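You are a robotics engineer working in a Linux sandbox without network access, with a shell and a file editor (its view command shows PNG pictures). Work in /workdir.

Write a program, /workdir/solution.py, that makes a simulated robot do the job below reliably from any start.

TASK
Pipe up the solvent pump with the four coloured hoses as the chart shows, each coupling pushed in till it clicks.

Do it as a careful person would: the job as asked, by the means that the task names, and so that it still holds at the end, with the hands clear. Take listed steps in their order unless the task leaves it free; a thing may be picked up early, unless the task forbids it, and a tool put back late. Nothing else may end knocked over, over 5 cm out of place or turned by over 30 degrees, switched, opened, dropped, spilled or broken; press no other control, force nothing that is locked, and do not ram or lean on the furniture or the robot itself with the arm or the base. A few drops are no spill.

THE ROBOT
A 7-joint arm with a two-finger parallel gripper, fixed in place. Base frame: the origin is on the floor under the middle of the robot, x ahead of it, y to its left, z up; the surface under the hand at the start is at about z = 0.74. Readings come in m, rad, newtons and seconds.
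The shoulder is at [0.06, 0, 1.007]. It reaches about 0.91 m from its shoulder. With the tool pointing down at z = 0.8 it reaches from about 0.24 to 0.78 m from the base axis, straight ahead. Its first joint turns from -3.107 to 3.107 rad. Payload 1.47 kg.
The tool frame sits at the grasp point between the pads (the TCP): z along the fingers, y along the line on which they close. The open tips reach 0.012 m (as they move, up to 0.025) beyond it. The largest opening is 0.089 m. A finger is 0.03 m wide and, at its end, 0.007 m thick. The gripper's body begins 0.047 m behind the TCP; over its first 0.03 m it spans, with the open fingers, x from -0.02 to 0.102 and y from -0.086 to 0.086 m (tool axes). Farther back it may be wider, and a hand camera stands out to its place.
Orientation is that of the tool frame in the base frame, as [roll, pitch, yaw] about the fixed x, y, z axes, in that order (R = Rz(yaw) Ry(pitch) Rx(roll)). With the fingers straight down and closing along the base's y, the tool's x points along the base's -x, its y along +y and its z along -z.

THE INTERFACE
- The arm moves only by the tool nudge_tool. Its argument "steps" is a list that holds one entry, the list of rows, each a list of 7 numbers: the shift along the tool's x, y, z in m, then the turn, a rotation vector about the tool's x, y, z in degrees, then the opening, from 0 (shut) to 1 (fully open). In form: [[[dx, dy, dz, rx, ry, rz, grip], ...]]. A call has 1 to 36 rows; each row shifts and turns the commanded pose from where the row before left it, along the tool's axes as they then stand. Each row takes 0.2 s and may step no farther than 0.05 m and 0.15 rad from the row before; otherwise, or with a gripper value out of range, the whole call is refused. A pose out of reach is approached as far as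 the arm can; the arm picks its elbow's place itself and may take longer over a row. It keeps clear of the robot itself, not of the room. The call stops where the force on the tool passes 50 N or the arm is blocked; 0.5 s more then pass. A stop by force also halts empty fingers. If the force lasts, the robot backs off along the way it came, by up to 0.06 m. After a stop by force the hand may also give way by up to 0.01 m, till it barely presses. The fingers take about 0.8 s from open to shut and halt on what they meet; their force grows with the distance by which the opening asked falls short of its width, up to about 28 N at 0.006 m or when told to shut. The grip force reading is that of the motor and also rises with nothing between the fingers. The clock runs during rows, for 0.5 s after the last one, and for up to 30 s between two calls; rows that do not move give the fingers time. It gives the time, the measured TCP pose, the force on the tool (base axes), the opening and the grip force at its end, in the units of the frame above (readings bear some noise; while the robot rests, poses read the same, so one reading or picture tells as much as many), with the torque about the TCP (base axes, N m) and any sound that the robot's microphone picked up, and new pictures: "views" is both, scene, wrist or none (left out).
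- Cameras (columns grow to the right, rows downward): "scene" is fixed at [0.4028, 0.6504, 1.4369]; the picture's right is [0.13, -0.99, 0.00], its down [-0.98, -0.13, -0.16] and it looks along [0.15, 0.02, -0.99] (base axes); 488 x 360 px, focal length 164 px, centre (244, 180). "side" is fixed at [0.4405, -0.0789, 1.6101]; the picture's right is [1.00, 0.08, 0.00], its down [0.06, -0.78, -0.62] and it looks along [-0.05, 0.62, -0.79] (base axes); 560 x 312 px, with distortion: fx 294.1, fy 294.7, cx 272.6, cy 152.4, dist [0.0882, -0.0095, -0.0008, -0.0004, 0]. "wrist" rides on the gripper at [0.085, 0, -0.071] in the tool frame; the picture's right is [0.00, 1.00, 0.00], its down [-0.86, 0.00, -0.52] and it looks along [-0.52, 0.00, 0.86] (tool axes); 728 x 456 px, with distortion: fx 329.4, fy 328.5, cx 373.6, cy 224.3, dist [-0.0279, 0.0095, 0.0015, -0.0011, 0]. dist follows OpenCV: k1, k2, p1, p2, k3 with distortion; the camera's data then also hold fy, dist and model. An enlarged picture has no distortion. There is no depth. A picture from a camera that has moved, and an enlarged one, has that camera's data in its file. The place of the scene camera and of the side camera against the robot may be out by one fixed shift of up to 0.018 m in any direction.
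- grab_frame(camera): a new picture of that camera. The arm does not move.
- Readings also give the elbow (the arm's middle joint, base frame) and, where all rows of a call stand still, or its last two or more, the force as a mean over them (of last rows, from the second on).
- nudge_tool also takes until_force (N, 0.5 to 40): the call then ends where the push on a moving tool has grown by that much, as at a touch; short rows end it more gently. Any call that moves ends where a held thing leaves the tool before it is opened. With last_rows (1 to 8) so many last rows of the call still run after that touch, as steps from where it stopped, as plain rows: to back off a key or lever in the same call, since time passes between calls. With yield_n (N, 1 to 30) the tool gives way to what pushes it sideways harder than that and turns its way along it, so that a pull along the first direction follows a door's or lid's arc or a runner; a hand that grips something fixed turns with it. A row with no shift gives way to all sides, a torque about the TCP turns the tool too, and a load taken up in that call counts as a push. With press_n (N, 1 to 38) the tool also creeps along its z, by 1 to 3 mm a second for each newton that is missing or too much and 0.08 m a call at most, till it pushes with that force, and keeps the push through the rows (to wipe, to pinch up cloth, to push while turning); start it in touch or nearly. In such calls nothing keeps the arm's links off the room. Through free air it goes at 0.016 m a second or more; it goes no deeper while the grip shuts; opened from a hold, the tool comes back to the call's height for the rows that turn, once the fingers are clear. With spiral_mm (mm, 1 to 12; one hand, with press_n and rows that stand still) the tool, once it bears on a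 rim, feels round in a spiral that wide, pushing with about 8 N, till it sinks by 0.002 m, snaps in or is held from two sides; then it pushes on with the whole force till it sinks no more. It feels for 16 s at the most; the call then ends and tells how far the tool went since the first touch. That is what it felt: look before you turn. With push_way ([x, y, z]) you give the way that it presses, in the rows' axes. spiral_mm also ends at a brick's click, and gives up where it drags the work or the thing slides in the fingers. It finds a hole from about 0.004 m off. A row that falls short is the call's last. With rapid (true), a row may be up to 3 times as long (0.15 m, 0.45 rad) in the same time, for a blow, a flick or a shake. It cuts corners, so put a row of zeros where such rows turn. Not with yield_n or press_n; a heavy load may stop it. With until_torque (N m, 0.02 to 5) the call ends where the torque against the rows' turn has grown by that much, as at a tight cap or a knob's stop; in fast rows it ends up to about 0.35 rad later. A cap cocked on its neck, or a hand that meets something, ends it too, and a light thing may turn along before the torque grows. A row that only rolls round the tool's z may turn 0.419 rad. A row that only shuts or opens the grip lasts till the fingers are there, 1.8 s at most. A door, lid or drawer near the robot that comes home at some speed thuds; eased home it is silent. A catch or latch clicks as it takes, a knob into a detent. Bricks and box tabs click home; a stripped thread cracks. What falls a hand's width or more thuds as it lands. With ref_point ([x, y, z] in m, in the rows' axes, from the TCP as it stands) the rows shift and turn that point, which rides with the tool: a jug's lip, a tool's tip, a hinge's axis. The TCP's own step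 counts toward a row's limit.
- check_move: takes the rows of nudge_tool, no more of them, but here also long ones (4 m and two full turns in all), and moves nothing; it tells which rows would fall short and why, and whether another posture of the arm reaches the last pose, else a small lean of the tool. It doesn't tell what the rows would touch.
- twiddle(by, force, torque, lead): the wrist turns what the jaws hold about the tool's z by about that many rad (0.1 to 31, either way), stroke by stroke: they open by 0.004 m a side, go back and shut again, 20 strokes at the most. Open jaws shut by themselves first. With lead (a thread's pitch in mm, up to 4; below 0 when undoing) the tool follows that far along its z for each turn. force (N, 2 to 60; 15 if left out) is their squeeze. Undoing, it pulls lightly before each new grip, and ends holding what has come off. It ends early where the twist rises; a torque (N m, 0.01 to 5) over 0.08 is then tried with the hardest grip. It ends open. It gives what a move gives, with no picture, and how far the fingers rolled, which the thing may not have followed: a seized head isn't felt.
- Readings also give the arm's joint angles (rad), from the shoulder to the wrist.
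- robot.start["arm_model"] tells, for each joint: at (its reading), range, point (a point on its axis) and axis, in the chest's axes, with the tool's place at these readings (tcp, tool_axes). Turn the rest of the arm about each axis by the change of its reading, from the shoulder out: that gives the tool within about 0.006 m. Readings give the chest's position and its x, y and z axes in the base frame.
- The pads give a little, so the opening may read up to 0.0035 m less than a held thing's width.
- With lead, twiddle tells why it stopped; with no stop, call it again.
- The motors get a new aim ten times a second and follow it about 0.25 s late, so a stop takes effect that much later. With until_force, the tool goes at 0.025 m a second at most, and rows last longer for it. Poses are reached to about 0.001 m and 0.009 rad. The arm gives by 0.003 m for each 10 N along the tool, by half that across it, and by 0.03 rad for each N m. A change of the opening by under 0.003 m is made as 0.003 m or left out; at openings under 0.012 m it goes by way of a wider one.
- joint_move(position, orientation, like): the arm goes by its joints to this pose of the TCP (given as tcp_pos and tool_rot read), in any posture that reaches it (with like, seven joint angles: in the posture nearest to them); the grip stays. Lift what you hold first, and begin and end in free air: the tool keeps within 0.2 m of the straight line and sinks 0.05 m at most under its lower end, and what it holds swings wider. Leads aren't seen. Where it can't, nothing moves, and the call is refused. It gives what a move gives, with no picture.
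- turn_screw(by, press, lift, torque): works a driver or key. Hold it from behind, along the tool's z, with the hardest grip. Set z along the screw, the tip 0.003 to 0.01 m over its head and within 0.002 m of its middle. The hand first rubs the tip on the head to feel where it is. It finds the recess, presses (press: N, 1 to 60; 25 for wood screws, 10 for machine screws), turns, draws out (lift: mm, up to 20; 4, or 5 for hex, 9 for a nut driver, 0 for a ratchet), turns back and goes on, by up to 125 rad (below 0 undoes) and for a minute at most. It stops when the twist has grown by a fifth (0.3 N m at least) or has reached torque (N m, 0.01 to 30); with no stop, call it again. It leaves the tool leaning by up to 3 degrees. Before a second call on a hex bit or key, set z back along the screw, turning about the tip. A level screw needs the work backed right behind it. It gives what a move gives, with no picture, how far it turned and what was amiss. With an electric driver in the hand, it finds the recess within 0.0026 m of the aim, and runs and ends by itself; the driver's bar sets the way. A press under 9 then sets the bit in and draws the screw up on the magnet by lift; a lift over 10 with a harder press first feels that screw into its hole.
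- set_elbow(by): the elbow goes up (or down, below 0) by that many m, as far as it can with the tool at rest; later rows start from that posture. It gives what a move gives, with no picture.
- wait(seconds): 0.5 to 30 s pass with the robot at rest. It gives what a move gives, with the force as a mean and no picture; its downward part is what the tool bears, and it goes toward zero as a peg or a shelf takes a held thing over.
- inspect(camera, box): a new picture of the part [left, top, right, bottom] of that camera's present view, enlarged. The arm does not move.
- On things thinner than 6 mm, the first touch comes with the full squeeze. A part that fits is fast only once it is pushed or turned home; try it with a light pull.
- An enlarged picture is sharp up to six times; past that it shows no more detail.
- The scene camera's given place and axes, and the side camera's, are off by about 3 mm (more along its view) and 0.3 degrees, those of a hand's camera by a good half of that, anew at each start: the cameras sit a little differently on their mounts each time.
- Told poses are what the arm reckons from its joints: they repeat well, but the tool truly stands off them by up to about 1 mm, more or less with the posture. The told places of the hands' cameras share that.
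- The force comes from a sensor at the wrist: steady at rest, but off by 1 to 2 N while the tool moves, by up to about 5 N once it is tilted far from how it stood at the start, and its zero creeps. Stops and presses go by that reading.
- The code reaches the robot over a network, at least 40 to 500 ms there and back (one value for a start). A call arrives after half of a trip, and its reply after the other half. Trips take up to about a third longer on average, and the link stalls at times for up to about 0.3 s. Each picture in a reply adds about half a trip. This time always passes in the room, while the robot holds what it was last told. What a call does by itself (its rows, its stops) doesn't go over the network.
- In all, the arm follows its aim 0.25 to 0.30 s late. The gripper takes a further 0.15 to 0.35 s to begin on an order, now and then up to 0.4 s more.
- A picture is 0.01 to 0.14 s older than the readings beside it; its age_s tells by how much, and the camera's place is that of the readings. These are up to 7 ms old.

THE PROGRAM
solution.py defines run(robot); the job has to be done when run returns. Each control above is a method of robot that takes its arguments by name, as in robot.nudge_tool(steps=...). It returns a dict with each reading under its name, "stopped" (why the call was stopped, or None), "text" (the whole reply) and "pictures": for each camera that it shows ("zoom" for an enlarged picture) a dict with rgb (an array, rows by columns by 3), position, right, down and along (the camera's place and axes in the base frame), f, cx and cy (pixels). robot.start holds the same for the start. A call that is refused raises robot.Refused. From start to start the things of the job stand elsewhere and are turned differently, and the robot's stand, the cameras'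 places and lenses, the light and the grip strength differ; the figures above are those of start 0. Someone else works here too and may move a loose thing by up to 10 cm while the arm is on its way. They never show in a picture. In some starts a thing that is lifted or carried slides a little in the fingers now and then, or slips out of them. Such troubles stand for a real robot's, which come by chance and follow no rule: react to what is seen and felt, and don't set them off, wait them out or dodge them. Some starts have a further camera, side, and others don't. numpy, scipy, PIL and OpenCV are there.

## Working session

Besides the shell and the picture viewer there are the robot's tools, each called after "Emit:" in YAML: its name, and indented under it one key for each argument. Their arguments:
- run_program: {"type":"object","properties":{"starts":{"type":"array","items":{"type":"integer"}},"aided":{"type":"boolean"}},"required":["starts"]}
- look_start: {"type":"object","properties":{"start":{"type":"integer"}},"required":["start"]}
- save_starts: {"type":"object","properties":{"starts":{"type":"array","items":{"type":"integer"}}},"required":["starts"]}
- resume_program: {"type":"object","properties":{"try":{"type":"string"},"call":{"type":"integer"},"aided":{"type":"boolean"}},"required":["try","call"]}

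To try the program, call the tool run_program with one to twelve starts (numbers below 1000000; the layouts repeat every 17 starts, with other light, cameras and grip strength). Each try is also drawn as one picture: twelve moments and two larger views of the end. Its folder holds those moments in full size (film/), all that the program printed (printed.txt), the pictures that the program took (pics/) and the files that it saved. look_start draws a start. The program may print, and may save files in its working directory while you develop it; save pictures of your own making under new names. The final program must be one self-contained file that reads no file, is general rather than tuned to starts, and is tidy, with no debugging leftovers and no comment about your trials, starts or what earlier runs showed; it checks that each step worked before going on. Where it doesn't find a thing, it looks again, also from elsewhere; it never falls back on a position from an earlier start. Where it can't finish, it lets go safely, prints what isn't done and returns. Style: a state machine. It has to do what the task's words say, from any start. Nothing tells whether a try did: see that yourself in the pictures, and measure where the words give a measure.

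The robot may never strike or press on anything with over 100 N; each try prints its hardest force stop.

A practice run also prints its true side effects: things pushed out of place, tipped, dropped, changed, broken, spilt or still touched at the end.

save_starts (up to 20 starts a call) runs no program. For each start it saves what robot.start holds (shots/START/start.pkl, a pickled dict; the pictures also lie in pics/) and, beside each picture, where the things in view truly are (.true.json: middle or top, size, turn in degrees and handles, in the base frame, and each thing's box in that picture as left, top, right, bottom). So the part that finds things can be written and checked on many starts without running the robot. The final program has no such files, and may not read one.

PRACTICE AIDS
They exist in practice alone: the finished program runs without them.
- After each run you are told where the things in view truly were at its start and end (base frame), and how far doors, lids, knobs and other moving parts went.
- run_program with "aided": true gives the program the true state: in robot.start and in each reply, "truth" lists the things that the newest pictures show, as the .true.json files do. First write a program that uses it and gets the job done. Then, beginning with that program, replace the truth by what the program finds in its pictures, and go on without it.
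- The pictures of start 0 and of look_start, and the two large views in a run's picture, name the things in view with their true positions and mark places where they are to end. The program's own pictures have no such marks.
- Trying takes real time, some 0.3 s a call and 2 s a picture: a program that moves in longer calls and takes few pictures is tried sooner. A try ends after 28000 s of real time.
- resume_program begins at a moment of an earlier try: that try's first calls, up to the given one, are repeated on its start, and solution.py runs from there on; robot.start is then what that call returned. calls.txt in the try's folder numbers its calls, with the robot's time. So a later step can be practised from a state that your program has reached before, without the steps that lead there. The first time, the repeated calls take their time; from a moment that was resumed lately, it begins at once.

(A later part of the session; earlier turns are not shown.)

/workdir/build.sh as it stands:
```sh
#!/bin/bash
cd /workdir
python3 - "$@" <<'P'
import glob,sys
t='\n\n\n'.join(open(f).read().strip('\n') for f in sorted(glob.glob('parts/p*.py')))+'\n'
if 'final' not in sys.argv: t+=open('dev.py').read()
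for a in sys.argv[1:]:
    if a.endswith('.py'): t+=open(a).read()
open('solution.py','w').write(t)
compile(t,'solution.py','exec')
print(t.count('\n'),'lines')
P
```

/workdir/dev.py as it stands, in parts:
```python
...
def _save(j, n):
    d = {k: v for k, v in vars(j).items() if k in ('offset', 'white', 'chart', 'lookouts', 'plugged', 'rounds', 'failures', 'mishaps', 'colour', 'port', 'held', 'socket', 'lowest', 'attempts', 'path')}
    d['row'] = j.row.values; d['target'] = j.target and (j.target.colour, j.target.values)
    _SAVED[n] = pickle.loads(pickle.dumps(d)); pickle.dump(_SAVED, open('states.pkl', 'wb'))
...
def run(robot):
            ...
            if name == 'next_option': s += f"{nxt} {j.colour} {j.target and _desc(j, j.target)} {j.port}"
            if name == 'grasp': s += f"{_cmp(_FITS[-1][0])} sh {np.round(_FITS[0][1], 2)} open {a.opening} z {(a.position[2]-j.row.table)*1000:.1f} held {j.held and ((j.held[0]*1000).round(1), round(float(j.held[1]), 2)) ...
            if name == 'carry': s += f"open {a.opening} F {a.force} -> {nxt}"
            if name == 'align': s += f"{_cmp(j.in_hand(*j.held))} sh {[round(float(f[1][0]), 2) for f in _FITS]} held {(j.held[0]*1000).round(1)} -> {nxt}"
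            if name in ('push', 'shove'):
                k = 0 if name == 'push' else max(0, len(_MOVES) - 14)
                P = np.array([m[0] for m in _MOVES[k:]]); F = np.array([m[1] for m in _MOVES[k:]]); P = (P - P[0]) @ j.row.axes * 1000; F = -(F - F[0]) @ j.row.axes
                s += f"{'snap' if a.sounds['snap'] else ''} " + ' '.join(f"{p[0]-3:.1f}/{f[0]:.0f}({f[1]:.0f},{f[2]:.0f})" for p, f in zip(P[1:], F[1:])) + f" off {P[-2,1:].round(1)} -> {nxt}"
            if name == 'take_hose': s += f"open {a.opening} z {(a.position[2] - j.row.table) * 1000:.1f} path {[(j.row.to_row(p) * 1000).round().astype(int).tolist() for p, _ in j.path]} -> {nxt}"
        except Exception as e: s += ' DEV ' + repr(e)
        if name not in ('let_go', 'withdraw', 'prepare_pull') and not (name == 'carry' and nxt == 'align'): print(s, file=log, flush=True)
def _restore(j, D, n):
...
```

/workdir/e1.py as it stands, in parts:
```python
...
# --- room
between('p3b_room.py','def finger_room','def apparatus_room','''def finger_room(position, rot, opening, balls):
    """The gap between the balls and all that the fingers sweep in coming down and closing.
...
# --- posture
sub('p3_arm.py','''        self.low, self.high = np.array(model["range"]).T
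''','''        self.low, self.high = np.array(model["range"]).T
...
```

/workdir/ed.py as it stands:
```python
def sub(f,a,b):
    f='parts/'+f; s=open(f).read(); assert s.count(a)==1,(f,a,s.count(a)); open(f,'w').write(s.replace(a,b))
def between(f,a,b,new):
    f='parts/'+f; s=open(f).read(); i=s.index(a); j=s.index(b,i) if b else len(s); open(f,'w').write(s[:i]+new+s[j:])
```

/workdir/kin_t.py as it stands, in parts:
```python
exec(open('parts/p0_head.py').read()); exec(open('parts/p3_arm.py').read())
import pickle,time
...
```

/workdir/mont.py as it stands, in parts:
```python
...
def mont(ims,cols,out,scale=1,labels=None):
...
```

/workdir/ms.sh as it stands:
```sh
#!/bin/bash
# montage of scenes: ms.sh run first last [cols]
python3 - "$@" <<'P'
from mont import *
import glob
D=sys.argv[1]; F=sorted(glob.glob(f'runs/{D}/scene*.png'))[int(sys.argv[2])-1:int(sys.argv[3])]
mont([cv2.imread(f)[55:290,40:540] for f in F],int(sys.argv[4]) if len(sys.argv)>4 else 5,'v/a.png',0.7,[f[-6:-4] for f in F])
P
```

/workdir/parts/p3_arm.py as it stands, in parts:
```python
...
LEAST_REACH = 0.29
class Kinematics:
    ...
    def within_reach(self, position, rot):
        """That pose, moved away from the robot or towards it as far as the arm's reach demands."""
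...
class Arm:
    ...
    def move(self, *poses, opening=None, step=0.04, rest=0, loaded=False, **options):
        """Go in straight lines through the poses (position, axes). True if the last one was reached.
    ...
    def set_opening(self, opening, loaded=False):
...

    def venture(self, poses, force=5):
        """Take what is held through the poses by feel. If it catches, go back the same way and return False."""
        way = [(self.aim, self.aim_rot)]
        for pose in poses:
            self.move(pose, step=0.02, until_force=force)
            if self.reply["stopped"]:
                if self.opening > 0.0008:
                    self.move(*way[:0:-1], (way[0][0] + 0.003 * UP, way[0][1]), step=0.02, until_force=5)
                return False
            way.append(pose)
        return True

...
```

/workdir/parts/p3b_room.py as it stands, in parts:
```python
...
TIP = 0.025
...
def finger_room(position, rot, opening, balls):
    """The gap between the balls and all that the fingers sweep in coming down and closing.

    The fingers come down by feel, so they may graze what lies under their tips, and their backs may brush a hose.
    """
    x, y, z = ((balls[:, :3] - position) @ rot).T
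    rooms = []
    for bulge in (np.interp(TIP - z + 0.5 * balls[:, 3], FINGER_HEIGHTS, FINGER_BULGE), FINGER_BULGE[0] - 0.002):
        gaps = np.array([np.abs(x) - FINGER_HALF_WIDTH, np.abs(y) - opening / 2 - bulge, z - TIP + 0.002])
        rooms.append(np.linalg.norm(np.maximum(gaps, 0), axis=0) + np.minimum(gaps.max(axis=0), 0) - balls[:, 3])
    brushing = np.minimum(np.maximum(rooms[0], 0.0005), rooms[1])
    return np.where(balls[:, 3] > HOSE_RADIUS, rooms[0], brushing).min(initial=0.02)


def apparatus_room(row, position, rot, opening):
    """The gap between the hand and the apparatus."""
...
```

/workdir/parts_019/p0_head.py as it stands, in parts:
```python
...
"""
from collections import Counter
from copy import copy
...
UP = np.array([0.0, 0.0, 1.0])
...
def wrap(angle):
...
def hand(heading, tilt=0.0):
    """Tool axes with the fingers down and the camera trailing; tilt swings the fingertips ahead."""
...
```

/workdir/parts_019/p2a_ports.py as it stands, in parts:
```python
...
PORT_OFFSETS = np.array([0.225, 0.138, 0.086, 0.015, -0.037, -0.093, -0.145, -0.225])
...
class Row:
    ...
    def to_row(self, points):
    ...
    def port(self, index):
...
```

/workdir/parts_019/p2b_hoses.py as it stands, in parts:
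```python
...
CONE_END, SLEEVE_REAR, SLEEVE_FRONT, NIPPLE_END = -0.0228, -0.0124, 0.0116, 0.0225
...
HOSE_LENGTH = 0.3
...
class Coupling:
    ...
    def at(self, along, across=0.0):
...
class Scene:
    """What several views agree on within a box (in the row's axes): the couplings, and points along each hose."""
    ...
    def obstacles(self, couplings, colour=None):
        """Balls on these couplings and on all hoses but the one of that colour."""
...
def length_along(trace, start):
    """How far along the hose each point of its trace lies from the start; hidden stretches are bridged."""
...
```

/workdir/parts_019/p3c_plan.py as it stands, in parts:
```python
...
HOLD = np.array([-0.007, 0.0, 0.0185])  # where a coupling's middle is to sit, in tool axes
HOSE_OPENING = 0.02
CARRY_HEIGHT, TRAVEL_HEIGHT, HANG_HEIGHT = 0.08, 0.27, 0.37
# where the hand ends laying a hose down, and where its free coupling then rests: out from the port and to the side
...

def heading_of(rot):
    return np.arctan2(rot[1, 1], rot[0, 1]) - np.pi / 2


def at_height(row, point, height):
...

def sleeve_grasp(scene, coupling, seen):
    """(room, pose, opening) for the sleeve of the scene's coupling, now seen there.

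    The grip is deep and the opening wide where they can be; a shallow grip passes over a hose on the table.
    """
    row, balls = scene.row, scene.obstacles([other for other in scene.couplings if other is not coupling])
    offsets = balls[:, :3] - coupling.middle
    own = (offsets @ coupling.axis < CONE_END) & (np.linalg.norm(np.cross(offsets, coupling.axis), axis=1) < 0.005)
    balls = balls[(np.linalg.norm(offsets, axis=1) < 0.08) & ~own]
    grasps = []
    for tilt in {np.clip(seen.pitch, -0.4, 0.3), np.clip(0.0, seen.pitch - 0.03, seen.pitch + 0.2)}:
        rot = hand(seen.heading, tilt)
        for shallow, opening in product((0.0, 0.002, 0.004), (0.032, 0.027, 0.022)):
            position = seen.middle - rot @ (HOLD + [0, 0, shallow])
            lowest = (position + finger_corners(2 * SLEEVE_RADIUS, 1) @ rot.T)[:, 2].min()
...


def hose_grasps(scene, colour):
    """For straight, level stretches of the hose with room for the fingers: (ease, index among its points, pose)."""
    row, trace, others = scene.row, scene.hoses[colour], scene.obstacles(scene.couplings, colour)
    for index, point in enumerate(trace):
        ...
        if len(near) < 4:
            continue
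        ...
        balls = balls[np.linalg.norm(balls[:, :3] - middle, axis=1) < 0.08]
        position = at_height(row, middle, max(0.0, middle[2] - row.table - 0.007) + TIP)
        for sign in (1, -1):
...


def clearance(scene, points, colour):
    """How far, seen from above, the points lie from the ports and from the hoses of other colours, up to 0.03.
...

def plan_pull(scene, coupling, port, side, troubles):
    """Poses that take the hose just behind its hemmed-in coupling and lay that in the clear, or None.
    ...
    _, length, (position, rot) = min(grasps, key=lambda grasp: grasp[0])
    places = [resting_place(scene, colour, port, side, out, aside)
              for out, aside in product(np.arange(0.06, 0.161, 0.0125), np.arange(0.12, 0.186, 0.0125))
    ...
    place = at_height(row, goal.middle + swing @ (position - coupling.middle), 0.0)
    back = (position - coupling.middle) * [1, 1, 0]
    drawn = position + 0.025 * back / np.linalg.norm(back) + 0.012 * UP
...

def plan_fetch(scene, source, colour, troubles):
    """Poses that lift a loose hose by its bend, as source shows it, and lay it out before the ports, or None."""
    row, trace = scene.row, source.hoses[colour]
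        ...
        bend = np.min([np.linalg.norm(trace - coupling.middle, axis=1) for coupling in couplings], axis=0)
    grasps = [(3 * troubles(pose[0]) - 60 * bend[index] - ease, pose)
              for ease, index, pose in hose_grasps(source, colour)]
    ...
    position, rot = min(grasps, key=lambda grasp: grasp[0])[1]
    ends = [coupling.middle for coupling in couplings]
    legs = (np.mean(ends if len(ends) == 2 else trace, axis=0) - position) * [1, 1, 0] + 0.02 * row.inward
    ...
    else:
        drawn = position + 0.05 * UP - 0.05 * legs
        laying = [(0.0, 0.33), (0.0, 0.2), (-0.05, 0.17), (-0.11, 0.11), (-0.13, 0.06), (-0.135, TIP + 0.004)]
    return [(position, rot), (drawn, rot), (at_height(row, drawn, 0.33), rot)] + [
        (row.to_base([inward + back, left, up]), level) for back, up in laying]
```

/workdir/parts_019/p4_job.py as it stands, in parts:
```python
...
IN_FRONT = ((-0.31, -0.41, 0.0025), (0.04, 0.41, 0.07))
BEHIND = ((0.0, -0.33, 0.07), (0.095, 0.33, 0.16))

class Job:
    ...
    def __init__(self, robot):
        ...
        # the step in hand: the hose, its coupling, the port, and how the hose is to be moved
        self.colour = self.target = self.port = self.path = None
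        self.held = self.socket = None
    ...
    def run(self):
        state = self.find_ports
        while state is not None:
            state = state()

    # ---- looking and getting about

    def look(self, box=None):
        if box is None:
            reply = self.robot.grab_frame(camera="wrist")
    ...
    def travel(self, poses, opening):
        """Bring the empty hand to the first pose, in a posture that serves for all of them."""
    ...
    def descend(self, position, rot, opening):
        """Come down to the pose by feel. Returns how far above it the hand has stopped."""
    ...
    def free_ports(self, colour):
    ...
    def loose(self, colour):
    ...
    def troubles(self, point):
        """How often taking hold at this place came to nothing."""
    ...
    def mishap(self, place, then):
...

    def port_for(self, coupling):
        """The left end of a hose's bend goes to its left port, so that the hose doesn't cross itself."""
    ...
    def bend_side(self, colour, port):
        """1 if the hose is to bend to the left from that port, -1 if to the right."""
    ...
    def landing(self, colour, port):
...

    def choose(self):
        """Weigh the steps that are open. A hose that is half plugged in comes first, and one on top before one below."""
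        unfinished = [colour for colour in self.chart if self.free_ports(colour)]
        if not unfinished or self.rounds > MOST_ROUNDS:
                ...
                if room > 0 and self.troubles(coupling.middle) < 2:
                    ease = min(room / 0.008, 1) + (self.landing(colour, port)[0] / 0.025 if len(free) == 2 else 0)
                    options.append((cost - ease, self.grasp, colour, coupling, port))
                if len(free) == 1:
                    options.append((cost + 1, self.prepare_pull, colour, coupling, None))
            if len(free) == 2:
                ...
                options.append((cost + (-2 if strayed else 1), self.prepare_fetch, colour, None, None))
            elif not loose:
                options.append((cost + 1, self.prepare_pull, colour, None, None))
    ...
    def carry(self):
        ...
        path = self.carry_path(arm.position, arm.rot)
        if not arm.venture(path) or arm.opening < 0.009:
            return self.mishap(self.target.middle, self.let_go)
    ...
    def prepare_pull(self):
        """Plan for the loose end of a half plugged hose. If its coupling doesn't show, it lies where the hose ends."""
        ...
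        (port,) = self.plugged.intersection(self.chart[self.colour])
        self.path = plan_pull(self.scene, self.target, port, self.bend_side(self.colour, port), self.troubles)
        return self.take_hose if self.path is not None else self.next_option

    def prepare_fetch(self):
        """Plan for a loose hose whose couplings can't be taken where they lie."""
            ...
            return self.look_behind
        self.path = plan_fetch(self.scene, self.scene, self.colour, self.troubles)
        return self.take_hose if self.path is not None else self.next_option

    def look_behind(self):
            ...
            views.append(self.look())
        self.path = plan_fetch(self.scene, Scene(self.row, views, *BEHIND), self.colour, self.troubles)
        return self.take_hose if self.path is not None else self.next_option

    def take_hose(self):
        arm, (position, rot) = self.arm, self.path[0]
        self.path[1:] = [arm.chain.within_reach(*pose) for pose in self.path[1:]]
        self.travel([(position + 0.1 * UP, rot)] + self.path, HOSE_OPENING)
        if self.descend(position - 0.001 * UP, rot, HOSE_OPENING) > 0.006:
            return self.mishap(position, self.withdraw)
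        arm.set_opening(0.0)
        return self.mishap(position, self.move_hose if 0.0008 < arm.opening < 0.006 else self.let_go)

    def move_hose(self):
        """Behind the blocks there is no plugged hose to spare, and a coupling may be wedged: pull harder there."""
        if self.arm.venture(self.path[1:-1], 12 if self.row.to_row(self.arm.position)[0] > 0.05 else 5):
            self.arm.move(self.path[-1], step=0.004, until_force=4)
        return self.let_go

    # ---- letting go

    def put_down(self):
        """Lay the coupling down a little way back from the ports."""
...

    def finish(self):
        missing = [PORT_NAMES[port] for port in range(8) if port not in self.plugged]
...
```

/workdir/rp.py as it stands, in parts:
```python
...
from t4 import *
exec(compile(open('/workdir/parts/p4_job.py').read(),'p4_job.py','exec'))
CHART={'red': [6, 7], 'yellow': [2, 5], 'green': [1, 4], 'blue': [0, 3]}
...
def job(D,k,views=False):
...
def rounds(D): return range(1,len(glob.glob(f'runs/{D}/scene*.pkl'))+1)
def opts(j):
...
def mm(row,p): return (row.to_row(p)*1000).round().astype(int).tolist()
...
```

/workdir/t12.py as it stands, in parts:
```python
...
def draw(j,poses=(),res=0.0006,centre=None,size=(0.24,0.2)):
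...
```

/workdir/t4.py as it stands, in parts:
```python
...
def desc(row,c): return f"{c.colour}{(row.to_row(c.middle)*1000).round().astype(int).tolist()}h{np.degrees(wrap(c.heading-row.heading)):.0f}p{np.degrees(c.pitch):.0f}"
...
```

```bash
cd /workdir && cat > e2.py <<'P'
from ed import *
sub('p3b_room.py','np.maximum(rooms[0], 0.0005), rooms[1])','np.maximum(rooms[0], 0.002 + 0.25 * rooms[0]), rooms[1])')
sub('p3c_plan.py','''HOSE_OPENING = 0.02
''','''HOSE_OPENING, TIGHT_OPENING, SLEEVE_OPENING = 0.02, 0.013, 0.024
''')
sub('p3c_plan.py','''

def heading_of(rot):''','''
# a way to take hold of a hose, and how easy that is
Hold = namedtuple("Hold", "ease position rot opening")


def heading_of(rot):''')
sub('p0_head.py','from collections import Counter','from collections import Counter, namedtuple')
between('p3c_plan.py','def sleeve_grasp','    grasps = []','''def neighbours(scene, coupling):
    """Balls on all that lies round this coupling of the scene, but for its own hose right behind it."""
    balls = scene.obstacles([other for other in scene.couplings if other is not coupling])
    offsets = balls[:, :3] - coupling.middle
    own = (offsets @ coupling.axis < CONE_END) & (np.linalg.norm(np.cross(offsets, coupling.axis), axis=1) < 0.005)
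    return balls[(np.linalg.norm(offsets, axis=1) < 0.08) & ~own]


def sleeve_grasp(scene, coupling, seen):
    """(room, pose, opening) for the sleeve of the scene's coupling, now seen there.

    The grip is deep and the opening wide where they can be; a shallow grip passes over a hose on the table.
    """
    row, balls = scene.row, neighbours(scene, coupling)
''')
between('p3c_plan.py','def hose_grasps','    row, trace, others','''def holds_at(row, point, heading, balls, openings):
    """Holds across something that lies at the point and runs that way, where there is room for the fingers."""
    position = at_height(row, point, max(0.0, point[2] - row.table - 0.007) + TIP)
    cramped = 200 * max(0.0, LEAST_REACH - np.linalg.norm(position[:2]))
    for rot, opening in product((hand(heading), hand(heading + np.pi)), openings):
        room = finger_room(position - 0.002 * UP, rot, opening, balls)
        if room > 0 and (room := min(room, apparatus_room(row, position, rot, opening))) > 0:
            yield Hold(min(room / 0.004, 2) - cramped - 1.2 * (opening < HOSE_OPENING), position, rot, opening)


def hose_holds(scene, colour):
    """(index among its points, hold) for the straight, level stretches of the hose."""
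''')
between('p3c_plan.py','        position = at_height(row, middle, max(0.0','def clearance','''        for hold in holds_at(row, middle, np.arctan2(way[1], way[0]), balls, (HOSE_OPENING, TIGHT_OPENING)):
            yield index, hold


''')
between('p3c_plan.py','def plan_pull','    places = [resting_place','''def plan_pull(scene, source, coupling, port, side, troubles):
    """(hold, poses) that lay a hemmed-in coupling in the clear, by its nose or its hose as source shows it; or None.

    The hose's other end is in the port, and it is to bend to that side.
    """
    row, colour = scene.row, coupling.colour
    lengths = length_along(source.hoses[colour], coupling.at(CONE_END))
    holds = [(lengths[index], hold) for index, hold in hose_holds(source, colour) if lengths[index] < 0.2]
    if coupling in scene.couplings:
        holds += [(0.0, hold) for hold in holds_at(row, coupling.at(0.014), coupling.heading,
                                                   neighbours(scene, coupling), [SLEEVE_OPENING])]
    holds = [(max(length - 0.025, 0.0) / 0.02 - hold.ease + 2 * troubles(hold.position)
              + 0.2 * abs(wrap(heading_of(hold.rot) - row.heading)), length, hold)
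             for length, hold in holds if troubles(hold.position) < 3]
    if not holds:
        return None
    _, length, hold = min(holds, key=lambda item: item[0])
    position, rot = hold.position, hold.rot
''')
between('p3c_plan.py','    back = (position - coupling.middle)','def plan_fetch','''    back = -row.inward if source is not scene else coupling.at(CONE_END) - coupling.middle
    drawn = position + 0.025 * back * [1, 1, 0] / np.linalg.norm(back[:2]) + 0.012 * UP
    if apparatus_room(row, drawn, rot, 0.016) < 0.002:
        drawn = position + 0.012 * UP
    resting = position[2] - row.table if source is not scene else TIP + 0.004
    height = max(CARRY_HEIGHT + 0.3 * length, resting + 0.04)
    path = [(drawn, rot), (at_height(row, drawn, height), rot), (place + height * UP, swing @ rot),
            (place + resting * UP, swing @ rot)]
    anchor = row.port(port) - (SLEEVE_FRONT - CONE_END) * row.inward
    reach = max(HOSE_LENGTH - length - 0.04, np.linalg.norm(position - anchor))
    return hold, [(anchor + (point - anchor) * min(1.0, reach / np.linalg.norm(point - anchor)), axes)
                  for point, axes in path]


''')
sub('p3c_plan.py','''    """Poses that lift a loose hose by its bend, as source shows it, and lay it out before the ports, or None."""''','''    """(hold, poses) that lift a loose hose by its bend, as source shows it, and lay it before the ports; or None."""''')
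between('p3c_plan.py','    grasps = [(3 * troubles','    ends = [coupling.middle','''    holds = [(3 * troubles(hold.position) - 60 * bend[index] - hold.ease, hold)
             for index, hold in hose_holds(source, colour) if troubles(hold.position) < 3]
    if not holds:
        return None
    hold = min(holds, key=lambda item: item[0])[1]
    position, rot = hold.position, hold.rot
''')
sub('p3c_plan.py','''    return [(position, rot), (drawn, rot), (at_height(row, drawn, 0.33), rot)] + [''','''    return hold, [(drawn, rot), (at_height(row, drawn, 0.33), rot)] + [''')
# --- job
sub('p4_job.py','''BEHIND = (''','''ALOFT = ((-0.25, -0.33, 0.05), (0.04, 0.33, 0.15))
BEHIND = (''')
sub('p4_job.py','self.colour = self.target = self.port = self.path = None','self.colour = self.target = self.port = self.plan = None')
between('p4_job.py','        self.path = plan_pull(','    def prepare_fetch','''        task = self.target, port, self.bend_side(self.colour, port), self.troubles
        self.plan = (plan_pull(self.scene, self.scene, *task)
                     or plan_pull(self.scene, Scene(self.row, self.scene.views, *ALOFT), *task))
        return self.take_hose if self.plan else self.next_option

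''')
sub('p4_job.py','''        self.path = plan_fetch(self.scene, self.scene, self.colour, self.troubles)
        return self.take_hose if self.path is not None else self.next_option''','''        self.plan = plan_fetch(self.scene, self.scene, self.colour, self.troubles)
        return self.take_hose if self.plan else self.next_option''')
sub('p4_job.py','''        self.path = plan_fetch(self.scene, Scene(self.row, views, *BEHIND), self.colour, self.troubles)
        return self.take_hose if self.path is not None else self.next_option''','''        self.plan = plan_fetch(self.scene, Scene(self.row, views, *BEHIND), self.colour, self.troubles)
        return self.take_hose if self.plan else self.next_option''')
between('p4_job.py','    def take_hose','    # ---- letting go','''    def take_hose(self):
        arm, ((_, position, rot, opening), path) = self.arm, self.plan
        path[:] = [arm.chain.within_reach(*pose) for pose in path]
        self.travel([(position + 0.1 * UP, rot), (position, rot)] + path, opening)
        if self.descend(position - 0.001 * UP, rot, opening) > 0.006:
            return self.mishap(position, self.withdraw)
        arm.set_opening(0.0)
        thickest = 0.0165 if opening == SLEEVE_OPENING else 0.006
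        return self.mishap(position, self.move_hose if 0.0008 < arm.opening < thickest else self.let_go)

    def move_hose(self):
        """Behind the blocks there is no plugged hose to spare, and a coupling may be wedged: pull harder there."""
        path, behind = self.plan[1], self.row.to_row(self.arm.position)[0] > 0.05
        if self.arm.venture(path[:-1], 12 if behind else self.firmness()):
            self.arm.move(path[-1], step=0.004, until_force=4)
        return self.let_go

''')
sub('p4_job.py','''    def port_for(self''','''    def firmness(self):
        """How hard to pull on the hose before giving up; a little harder after each mishap."""
        return min(5 + self.failures[self.colour], 9)

    def port_for(self''')
sub('p4_job.py','if not arm.venture(path) or','if not arm.venture(path, self.firmness()) or')
sub('p3_arm.py','def venture(self, poses, force=5):','def venture(self, poses, force):')
sub('p4_job.py','''    def choose(self):
        """Weigh the steps that are open. A hose that is half plugged in comes first, and one on top before one below."""
''','''    def burial(self, colour):
        """How much deeper under plugged hoses the loose ones come to lie if this one is plugged in next."""
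        cost = 0.0
        for other, trace in self.scene.hoses.items():
            if other != colour and len(self.free_ports(other)) == 2 and len(trace):
                inward, left, _ = self.row.to_row(trace).T
                covers = {own: np.mean((inward > -0.15) & (np.abs(left - PORT_OFFSETS[ports].mean())
                                                           < np.ptp(PORT_OFFSETS[ports]) / 2 + 0.025))
                          for own, ports in self.chart.items()}
                depth = sum(cover for own, cover in covers.items() if len(self.free_ports(own)) < 2)
                cost += (depth + covers[colour]) ** 2 - depth ** 2
        return cost

    def choose(self):
        """Weigh the open steps. A half plugged hose comes first, then one that lies on top and buries no other."""
''')
sub('p4_job.py','''                    ease = min(room / 0.008, 1) + (self.landing(colour, port)[0] / 0.025 if len(free) == 2 else 0)
''','''                    ease = min(room / 0.008, 1)
                    if len(free) == 2:
                        ease += self.landing(colour, port)[0] / 0.025 - 2 * self.burial(colour)
''')
sub('../dev.py',"'attempts', 'path')}","'attempts')}")
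sub('../dev.py',"for p, _ in j.path]}","for p, _ in [j.plan[0][1:3]] + j.plan[1]]}")
sub('../dev.py','''s += f"open {a.opening} z {(a.position[2] - j.row.table) * 1000:.1f} path''','''s += f"from {j.plan[0].opening} open {a.opening} z {(a.position[2] - j.row.table) * 1000:.1f} path''')
P
python3 e2.py && ./build.sh; pgrep -f rp.py; cat > t13.py <<'P'
from rp import *
import re
for D in sys.argv[1:]:
    old={}; k=0
    for l in open(f'runs/{D}/log.txt'):
        if 'survey: #' in l: k=int(re.search(r'#(\d+)',l)[1])
        if 'choose: ' in l: old[k]=l.split('choose: ')[1].strip()
    print('==',D)
    for k in rounds(D):
        if not os.path.exists(f'cache/{D}_{k}.pkl') or not old.get(k): continue
        j=job(D,k)
        if len(j.plugged)%2==0 and len(j.plugged)<6: print(k,sorted(j.plugged),'old',' '.join(old[k].split()[:3]),'| new',' '.join(opts(j).split()[:5]))
P
python3 t13.py $(cd runs; ls -d 019_*)
```

```text
1507 lines
5152
5155
5158
5159
== 019_start34
1 [] old g4gr:-2.1 g1gr:-2.1 r7gr:-2.1 | new g4gr:-1.9 g1gr:-1.9 r7gr:-1.8 y2gr:-1.5 y5gr:-1.0
3 [1, 4] old r7gr:-2.0 y2gr:-1.3 y5gr:-1.2 | new r7gr:-1.7 y2gr:-0.9 r6gr:-0.8 y5gr:-0.8 rfe:1.0
5 [1, 4, 6, 7] old y5gr:-2.0 y2gr:-1.4 yfe:1.0 | new y5gr:-1.9 y2gr:-1.3 yfe:1.0 bfe:4.0
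== 019_start36
1 [] old b0gr:-2.1 y2gr:-1.9 b3gr:-1.4 | new gfe:-2.0 b0gr:-1.4 y2gr:-1.1 b3gr:-0.7 y5gr:0.5
4 [0, 3] old y2gr:-2.1 y5gr:-1.4 g1gr:-1.2 | new gfe:-2.0 y2gr:-0.7 y5gr:0.8 rfe:1.0 yfe:1.0
6 [0, 2, 3, 5] old g1gr:-0.7 rfe:1.0 gfe:1.0 | new gfe:-2.0 rfe:1.0
7 [0, 2, 3, 5] old g1gr:-0.2 rfe:1.0 gfe:1.5 | new gfe:-2.0 rfe:1.0
8 [0, 2, 3, 5] old gfe:-1.0 rfe:1.0 | new gfe:-2.0 rfe:1.0
9 [0, 2, 3, 5] old g4gr:0.1 rfe:1.0 gfe:2.5 | new rfe:1.0 gfe:1.0 g4gr:1.2 g1gr:1.7
== 019_start39
1 [] old y2gr:-1.9 g4gr:-1.9 b0gr:-1.8 | new b0gr:-1.8 g4gr:-1.6 y2gr:-1.2 b3gr:-1.2 y5gr:-1.1
3 [2, 5] old r6gr:-2.1 b0gr:-1.7 g1gr:-1.2 | new r6gr:-2.1 b0gr:-1.6 g1gr:-0.3 g4gr:-0.2 rfe:1.0
5 [2, 5, 6, 7] old g4gr:-2.1 b0gr:-1.7 g1gr:-1.4 | new b0gr:-1.7 g4gr:-1.3 g1gr:-0.6 gfe:1.0 bfe:1.0
== 019_start40
1 [] old b0gr:-2.1 g4gr:-2.0 g1gr:-1.6 | new b0gr:-1.7 g4gr:-1.1 g1gr:-0.7 y2gr:0.1 y5gr:0.3
3 [0, 3] old r7gr:-2.1 y2gr:-2.0 g1gr:-2.0 | new r7gr:-2.1 g1gr:-1.2 y2gr:-0.5 y5gr:0.1 rfe:1.0
5 [0, 3, 6, 7] old g1gr:-2.1 y5gr:-1.7 yfe:1.0 | new g1gr:-2.1 y5gr:-1.7 yfe:1.0 gfe:1.0
6 [0, 3, 6, 7] old g1gr:-1.6 y5gr:-1.5 yfe:1.0 | new g1gr:-2.1 y5gr:-1.5 yfe:1.0 gfe:1.0
== 019_start41
1 [] old g4gr:-2.0 r7gr:-2.0 b0gr:-1.9 | new r7gr:-1.9 y2gr:-1.6 g4gr:-1.1 y5gr:-1.1 b0gr:-1.0
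3 [1, 4] old r7gr:-2.0 y2gr:-1.9 b3gr:-1.4 | new r7gr:-1.6 y2gr:-0.1 y5gr:0.5 b3gr:0.6 rfe:1.0
5 [1, 4, 6, 7] old y5gr:-1.9 y2gr:-1.3 yfe:1.0 | new y5gr:-0.6 y2gr:0.1 yfe:1.0 bfe:1.0
== 019_start43
2 [] old yfe:-2.0 b0gr:-1.8 g1gr:-1.3 | new yfe:-2.0 g1gr:-1.0 b0gr:-0.9 b3gr:-0.3 r6gr:0.9
3 [] old g1gr:-1.1 y5gr:-0.0 r6gr:0.9 | new g1gr:-0.6 y5gr:-0.0 r6gr:0.9 yfe:1.0 gfe:1.0
12 [1, 4] old r7gr:-0.9 y5gr:-0.0 rfe:1.0 | new r7gr:-0.7 y5gr:0.1 rfe:1.0 yfe:1.0 b3gr:2.4
15 [1, 4, 6, 7] old y2gr:-0.6 yfe:1.5 b0gr:2.3 | new y2gr:-0.5 yfe:1.0 b0gr:2.4 bfe:4.0
== 019_start44
1 [] old gfe:-2.0 y5gr:-1.8 r7gr:-1.5 | new gfe:-2.0 r7gr:-1.4 y5gr:-1.3 r6gr:-1.2 rfe:1.0
2 [] old y5gr:-1.8 r7gr:-1.6 gfe:-1.5 | new gfe:-2.0 r7gr:-1.5 r6gr:-1.3 y5gr:-1.2 rfe:1.0
4 [2, 5] old gfe:-1.5 r6gr:-1.3 rfe:1.0 | new gfe:-2.0 r6gr:-1.3 rfe:1.0 b3gr:2.8 bfe:4.0
5 [2, 5] old b3gr:-1.7 r6gr:-1.4 g1gr:-0.4 | new r6gr:-1.3 b3gr:-0.4 rfe:1.0 gfe:1.0 bfe:1.0
7 [0, 2, 3, 5] old g1gr:-0.7 g4gr:-0.2 rfe:1.0 | new g1gr:-1.3 g4gr:-0.8 rfe:1.0 gfe:1.0
== 019_start46
1 [] old g4gr:-1.8 g1gr:-1.3 y2gr:-1.3 | new g4gr:-0.9 y2gr:-0.8 g1gr:-0.4 y5gr:-0.1 r6gr:1.0
2 [] old g4sh:-9.5 r6gr:-1.9 r7gr:-1.5 | new g4sh:-10.0 r6gr:-1.8 r7gr:-1.5 g1gr:-0.1 rfe:1.0
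3 [] old g4sh:-9.0 r6gr:-1.9 r7gr:-1.6 | new g4sh:-10.0 r6gr:-1.9 r7gr:-1.5 g1gr:-0.0 rfe:1.0
5 [1, 4] old r7gr:-2.0 y2gr:-1.2 y5gr:-1.2 | new r7gr:-1.6 rfe:1.0 yfe:1.0 y2gr:1.1 y5gr:1.4
7 [1, 4, 6, 7] old y2gr:-1.2 yfe:1.0 bfe:4.0 | new y2gr:0.4 yfe:1.0 bfe:4.0
== 019_start48
1 [] old g4gr:-2.1 y2gr:-1.6 r6gr:-1.5 | new g4gr:-2.1 y2gr:-1.6 g1gr:-1.4 r6gr:-1.4 r7gr:-1.3
3 [1, 4] old y2gr:-1.6 r7gr:-1.4 y5gr:-1.3 | new r7gr:-1.0 y2gr:-1.0 y5gr:-0.6 b3gr:1.0 rfe:1.0
5 [1, 2, 4, 5] old r7gr:-0.8 rfe:1.0 b3gr:1.7 | new r7gr:-0.2 rfe:1.0 b3gr:1.7 bfe:4.0
== 019_start49
== 019_start50
== 019_start60
10 [1, 3, 4, 5] old b0gr:-3.2 bpu:-2.0 ypu:-1.5 | new b0gr:-3.2 ypu:-2.0 bpu:-2.0 rfe:4.0
15 [1, 3, 4, 5] old ypu:-1.5 b0gr:-0.8 bpu:0.5 | new b0gr:-3.3 ypu:-2.0 bpu:-2.0 r7gr:1.6 rfe:4.0
```

```bash
cd /workdir && sleep 200; pgrep -f rp.py; python3 t13.py 019_start49 019_start50 019_start60
```

```text
5152
5159
== 019_start49
1 [] old y5gr:-2.1 gfe:-2.0 b3gr:-1.9 | new gfe:-2.0 y5gr:-1.8 r7gr:-1.2 y2gr:-0.9 b0gr:-0.5
3 [2, 5] old gfe:-2.0 b0gr:-1.6 r6gr:-1.4 | new gfe:-2.0 r6gr:-1.2 r7gr:-0.6 b0gr:-0.1 rfe:1.0
4 [2, 5] old r6gr:-2.1 g4gr:-0.9 r7gr:-0.6 | new r6gr:-1.6 g4gr:-0.6 r7gr:-0.2 rfe:1.0 gfe:1.0
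6 [2, 5, 6, 7] old g4gr:-1.6 b0gr:1.3 gfe:1.5 | new g4gr:-1.7 gfe:1.0 b0gr:1.3 bfe:4.0
7 [2, 5, 6, 7] old g4gr:-1.0 b0gr:1.3 gfe:2.0 | new g4gr:-1.6 gfe:1.0 b0gr:1.3 bfe:4.0
8 [2, 5, 6, 7] old b0gr:1.3 gfe:2.5 bfe:4.0 | new g4gr:-1.5 gfe:1.0 b0gr:1.3 bfe:4.0
== 019_start50
1 [] old y2gr:-2.1 b0gr:-2.0 g4gr:-1.8 | new y2gr:-1.8 y5gr:-1.4 b0gr:-1.2 g4gr:-0.9 b3gr:-0.6
3 [2, 5] old b0gr:-1.5 b3gr:-1.4 g1gr:-1.2 | new b0gr:-0.2 b3gr:-0.1 g1gr:0.0 g4gr:0.5 r6gr:0.9
5 [0, 2, 3, 5] old g1gr:-1.4 rfe:1.0 gfe:1.0 | new rfe:1.0 gfe:1.0 g1gr:7.1
== 019_start60
2 [] old yfe:-2.0 b0gr:-1.7 g1gr:-1.3 | new yfe:-2.0 g1gr:-1.0 b0gr:-0.9 b3gr:-0.4 r6gr:0.9
10 [1, 3, 4, 5] old b0gr:-3.2 bpu:-2.0 ypu:-1.5 | new b0gr:-3.2 ypu:-2.0 bpu:-2.0 rfe:4.0
15 [1, 3, 4, 5] old ypu:-1.5 b0gr:-0.8 bpu:0.5 | new b0gr:-3.3 ypu:-2.0 bpu:-2.0 r7gr:1.6 rfe:4.0
```

```bash
cd /workdir && cat > e3.py <<'P'
from ed import *
between('p4_job.py','''            if len(free) == 2:
                inward =''','            elif not loose:','''            if len(free) == 2:
                inward = self.row.to_row(self.scene.hoses[colour])[:, 0]
                strayed = len(inward) < 12 or inward.max() > -0.015
                needless = any(option[2] == colour for option in options)
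                options.append((cost + (5 if needless else -2 if strayed else 1), self.prepare_fetch, colour, None, None))
''')
sub('p4_job.py','- 2 * self.burial(colour)','- min(2 * self.burial(colour), 4)')
sub('p4_job.py','''        state = self.find_ports
        while state is not None:
            state = state()
''','''        state = self.find_ports
        while state is not None:
            try:
                state = state()
            except (self.robot.Refused, ValueError, IndexError) as error:
                print(f"Step {state.__name__} broke off: {error}")
                state = self.recover
''')
sub('p4_job.py','''    def finish(self):''','''    def recover(self):
        """After a step that broke off, set down what is held and look again."""
        self.failures["step"] += 1
        if self.chart is None or self.failures["step"] > 6:
            return self.finish
        self.rounds += MOST_ROUNDS * (self.failures["step"] > 3)
        self.failures[self.colour] += 1
        return self.put_down if self.arm.grip == 0 else self.withdraw

    def finish(self):''')
P
python3 e3.py; cat > mk.sh <<'P'
#!/bin/bash
# mk.sh RUN CALL [rounds]: build a solution that goes on from that call with a survey
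cat > x_tmp.py <<Q
DEV_START=${1##*start}
def DEV_BEGIN(j):
    _restore(j, '$1', $2); j.rounds = 0; j.failures = Counter(); j.mishaps = []
    return j.survey
MOST_ROUNDS=${3:-8}
Q
./build.sh x_tmp.py
P
chmod +x mk.sh; ./mk.sh 019_start50 368 6
```

```text
1526 lines
```

Emit:
resume_program:
  try: "019_start50"
  call: 368

```text
start 50: the program ran to its end; ended at 1329 s after 231 calls; force stops 0; side effects: none; picture: runs/021_start50/film.png
truly, at the start (base frame, m): green hose middle [0.525, 0.318, 0.743]; green coupling middle [0.603, 0.389, 0.747], turned -78.0 degrees; green coupling middle [0.625, 0.287, 0.747], turned -78.0 degrees; red hose middle [0.504, 0.152, 0.745]; red coupling middle [0.587, 0.224, 0.747], turned -75.0 degrees; red coupling middle [0.598, 0.123, 0.748], turned -75.0 degrees; blue hose middle [0.477, 0.052, 0.746]; blue coupling middle [0.575, 0.061, 0.747], turned -117.0 degrees; blue coupling middle [0.545, -0.028, 0.747], turned -112.0 degrees; yellow hose middle [0.483, -0.101, 0.743]; yellow coupling middle [0.585, -0.077, 0.747], turned -107.0 degrees; yellow coupling middle [0.555, -0.177, 0.747], turned -107.0 degrees
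truly, at the end (base frame, m): green hose middle [0.555, 0.14, 0.758]; green coupling middle [0.638, 0.228, 0.77], turned -89.0 degrees; green coupling middle [0.637, 0.054, 0.77], turned -93.0 degrees; red hose middle [0.529, -0.095, 0.753]; red coupling middle [0.594, -0.175, 0.748], turned 72.0 degrees; red coupling middle [0.638, -0.055, 0.77], turned 91.0 degrees; blue hose middle [0.563, 0.211, 0.754]; blue coupling middle [0.638, 0.314, 0.77], turned -88.0 degrees; blue coupling middle [0.638, 0.106, 0.77], turned -92.0 degrees; yellow hose middle [0.556, 0.081, 0.754]; yellow coupling middle [0.638, 0.175, 0.77], turned -87.0 degrees; yellow coupling middle [0.638, -0.002, 0.769], turned -92.0 degrees
Not connected: WASTE
```

```bash
cd /workdir && python3 sm.py runs/021_start50; ./ms.sh 021_start50 1 8 4; grep -E "take_hose|grasp|align" runs/021_start50/log.txt | cut -c1-260
```

```text
== runs/021_start50
#1@16 fetch red o4.3 z27.3 [-93,-45,25]>[-225,-190] !27:4N
#2@41 fetch red o4.1 z35.3 [-99,26,33]>[-225,-190] !47:4N
#3@71 fetch red o12.7 z30.6 [-107,-40,25]>[-225,-190] MISS
#4@101 fetch red o5.6 z25.9 [-95,-45,25]>[-225,-190] !109:4N
#5@132 fetch red o3.6 z29.3 [-100,-52,25]>[-225,-190]
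#6@176 grasp red[-89,-136,8]h-9p0>6 z26.7 OK13N
#7@230
[26 t842 r58] take_hose: from 0.013 open 0.0043 z 27.3 path [[-93, -45, 25], [-106, -93, 75], [-106, -93, 330], [-90, -190, 330], [-90, -190, 200], [-140, -190, 170], [-200, -190, 110], [-220, -190, 60], [-225, -190, 29]] -> move_hose
[46 t895 r129] take_hose: from 0.013 open 0.0041 z 35.3 path [[-99, 26, 33], [-145, 46, 83], [-145, 46, 330], [-90, -190, 330], [-90, -190, 200], [-140, -190, 170], [-200, -190, 110], [-220, -190, 60], [-225, -190, 29]] -> move_hose
[78 t972 r199] take_hose: from 0.013 open 0.0127 z 30.6 path [[-107, -40, 25], [-132, -83, 75], [-132, -83, 330], [-90, -190, 330], [-90, -190, 200], [-140, -190, 170], [-200, -190, 110], [-220, -190, 60], [-225, -190, 29]] -> withdraw
[108 t1046 r275] take_hose: from 0.013 open 0.0056 z 25.9 path [[-95, -45, 25], [-112, -91, 75], [-112, -91, 330], [-90, -190, 330], [-90, -190, 200], [-140, -190, 170], [-200, -190, 110], [-220, -190, 60], [-225, -190, 29]] -> move_hose
[142 t1120 r356] take_hose: from 0.02 open 0.0036 z 29.3 path [[-100, -52, 25], [-115, -99, 75], [-115, -99, 330], [-90, -190, 330], [-90, -190, 200], [-140, -190, 170], [-200, -190, 110], [-220, -190, 60], [-225, -190, 29]] -> move_hose
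[176 t1205 r461] next_option: grasp red red[-89, -136, 8]h-9p0 6
[188 t1232 r479] grasp:  sh [1. 1.] open 0.0148 z 26.7 held (array([-6.6, -0. , 19.2]), -0.0) -> carry
[201 t1274 r544] align:  sh [0.91, 0.82, 0.86, 0.59, 0.86] held [-5.8  0.1 18.2] -> push
```

View /workdir/v/a.png

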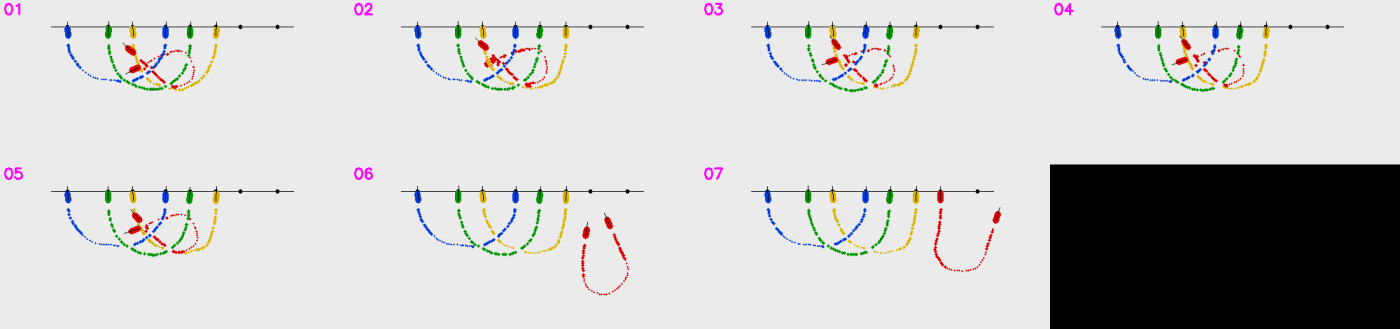

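```bash
cd /workdir && cat > e4.py <<'P'
from ed import *
sub('p3c_plan.py','''        drawn = position + 0.05 * UP - 0.05 * legs
''','''        others = scene.obstacles([other for other in scene.couplings if other.colour != colour], colour)
        clear = all(finger_room(position + way * (UP - legs), rot, 0.005, others) > 0 for way in (0.01, 0.02, 0.035))
        drawn = position + 0.05 * UP - 0.05 * clear * legs
''')
P
python3 e4.py; cat > t14.py <<'P'
from t12 import *
ims=[];L=[]
for a in sys.argv[1:]:
    D,k,colour=a.split(':'); j=job(D,int(k),True); j.colour=colour; j.target=(j.loose(colour) or [None])[0]
    st=j.prepare_pull() if len(j.free_ports(colour))==1 else j.prepare_fetch()
    print(a,st.__name__,j.target and desc(j.row,j.target),j.plan and (round(j.plan[0].ease,2),j.plan[0].opening,[mm(j.row,p) for p,_ in [j.plan[0][1:3]]+j.plan[1]]))
    if j.plan: ims.append(draw(j,[(j.plan[0][1:3],j.plan[0].opening),(j.plan[1][-1],0.004)],centre=j.plan[0].position,size=(.3,.26),res=.0008)); L.append(a[4:])
mont(ims,5,'v/a.png',1,L)
P
python3 t14.py 019_start60:{9,10,21,23}:yellow 019_start43:{4,6,8,9}:green 019_start34:6:yellow 019_start40:9:yellow
```

```text
019_start60:9:yellow take_hose yellow[-64, 46, 8]h19p0 (2.0, 0.024, [[-51, 50, 26], [-75, 42, 38], [-75, 42, 80], [-61, 86, 80], [-61, 86, 29]])
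019_start60:10:yellow take_hose yellow[-63, -29, 70]h115p0 (2.0, 0.02, [[-67, -20, 114], [-92, -20, 126], [-92, -20, 154], [-65, 83, 154], [-65, 83, 114]])
019_start60:21:yellow next_option yellow[-32, 12, 11]h41p15 None
019_start60:23:yellow take_hose yellow[-76, 78, 67]h97p0 (2.0, 0.02, [[-68, 25, 116], [-93, 25, 128], [-93, 25, 156], [-101, 55, 156], [-101, 55, 116]])
019_start43:4:green take_hose green[-74, 34, 8]h-20p0 (2.0, 0.02, [[-142, 60, 25], [-166, 69, 37], [-166, 69, 95], [-143, 13, 95], [-143, 13, 29]])
019_start43:6:green take_hose green[-126, -19, 12]h-55p-7 (np.float64(1.87), 0.02, [[-183, 66, 25], [-197, 86, 37], [-185, 90, 100], [-156, 40, 104], [-160, 37, 29]])
019_start43:8:green take_hose green[-72, -35, 9]h-50p-7 (np.float64(-1.09), 0.013, [[-116, 14, 27], [-132, 33, 39], [-132, 33, 93], [-140, 4, 93], [-140, 4, 29]])
019_start43:9:green take_hose green[-63, -19, 9]h-35p-7 (2.0, 0.02, [[-165, 68, 25], [-173, 87, 36], [-157, 92, 99], [-147, 73, 102], [-163, 63, 29]])
019_start34:6:yellow take_hose yellow[-101, 19, 9]h22p-1 (2.0, 0.024, [[-88, 25, 27], [-111, 15, 39], [-111, 15, 80], [-60, 45, 80], [-60, 45, 29]])
019_start40:9:yellow take_hose yellow[-153, 54, 8]h61p0 (np.float64(1.7), 0.02, [[-178, 7, 25], [-191, -14, 37], [-191, -14, 89], [-176, 39, 89], [-176, 39, 29]])
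```

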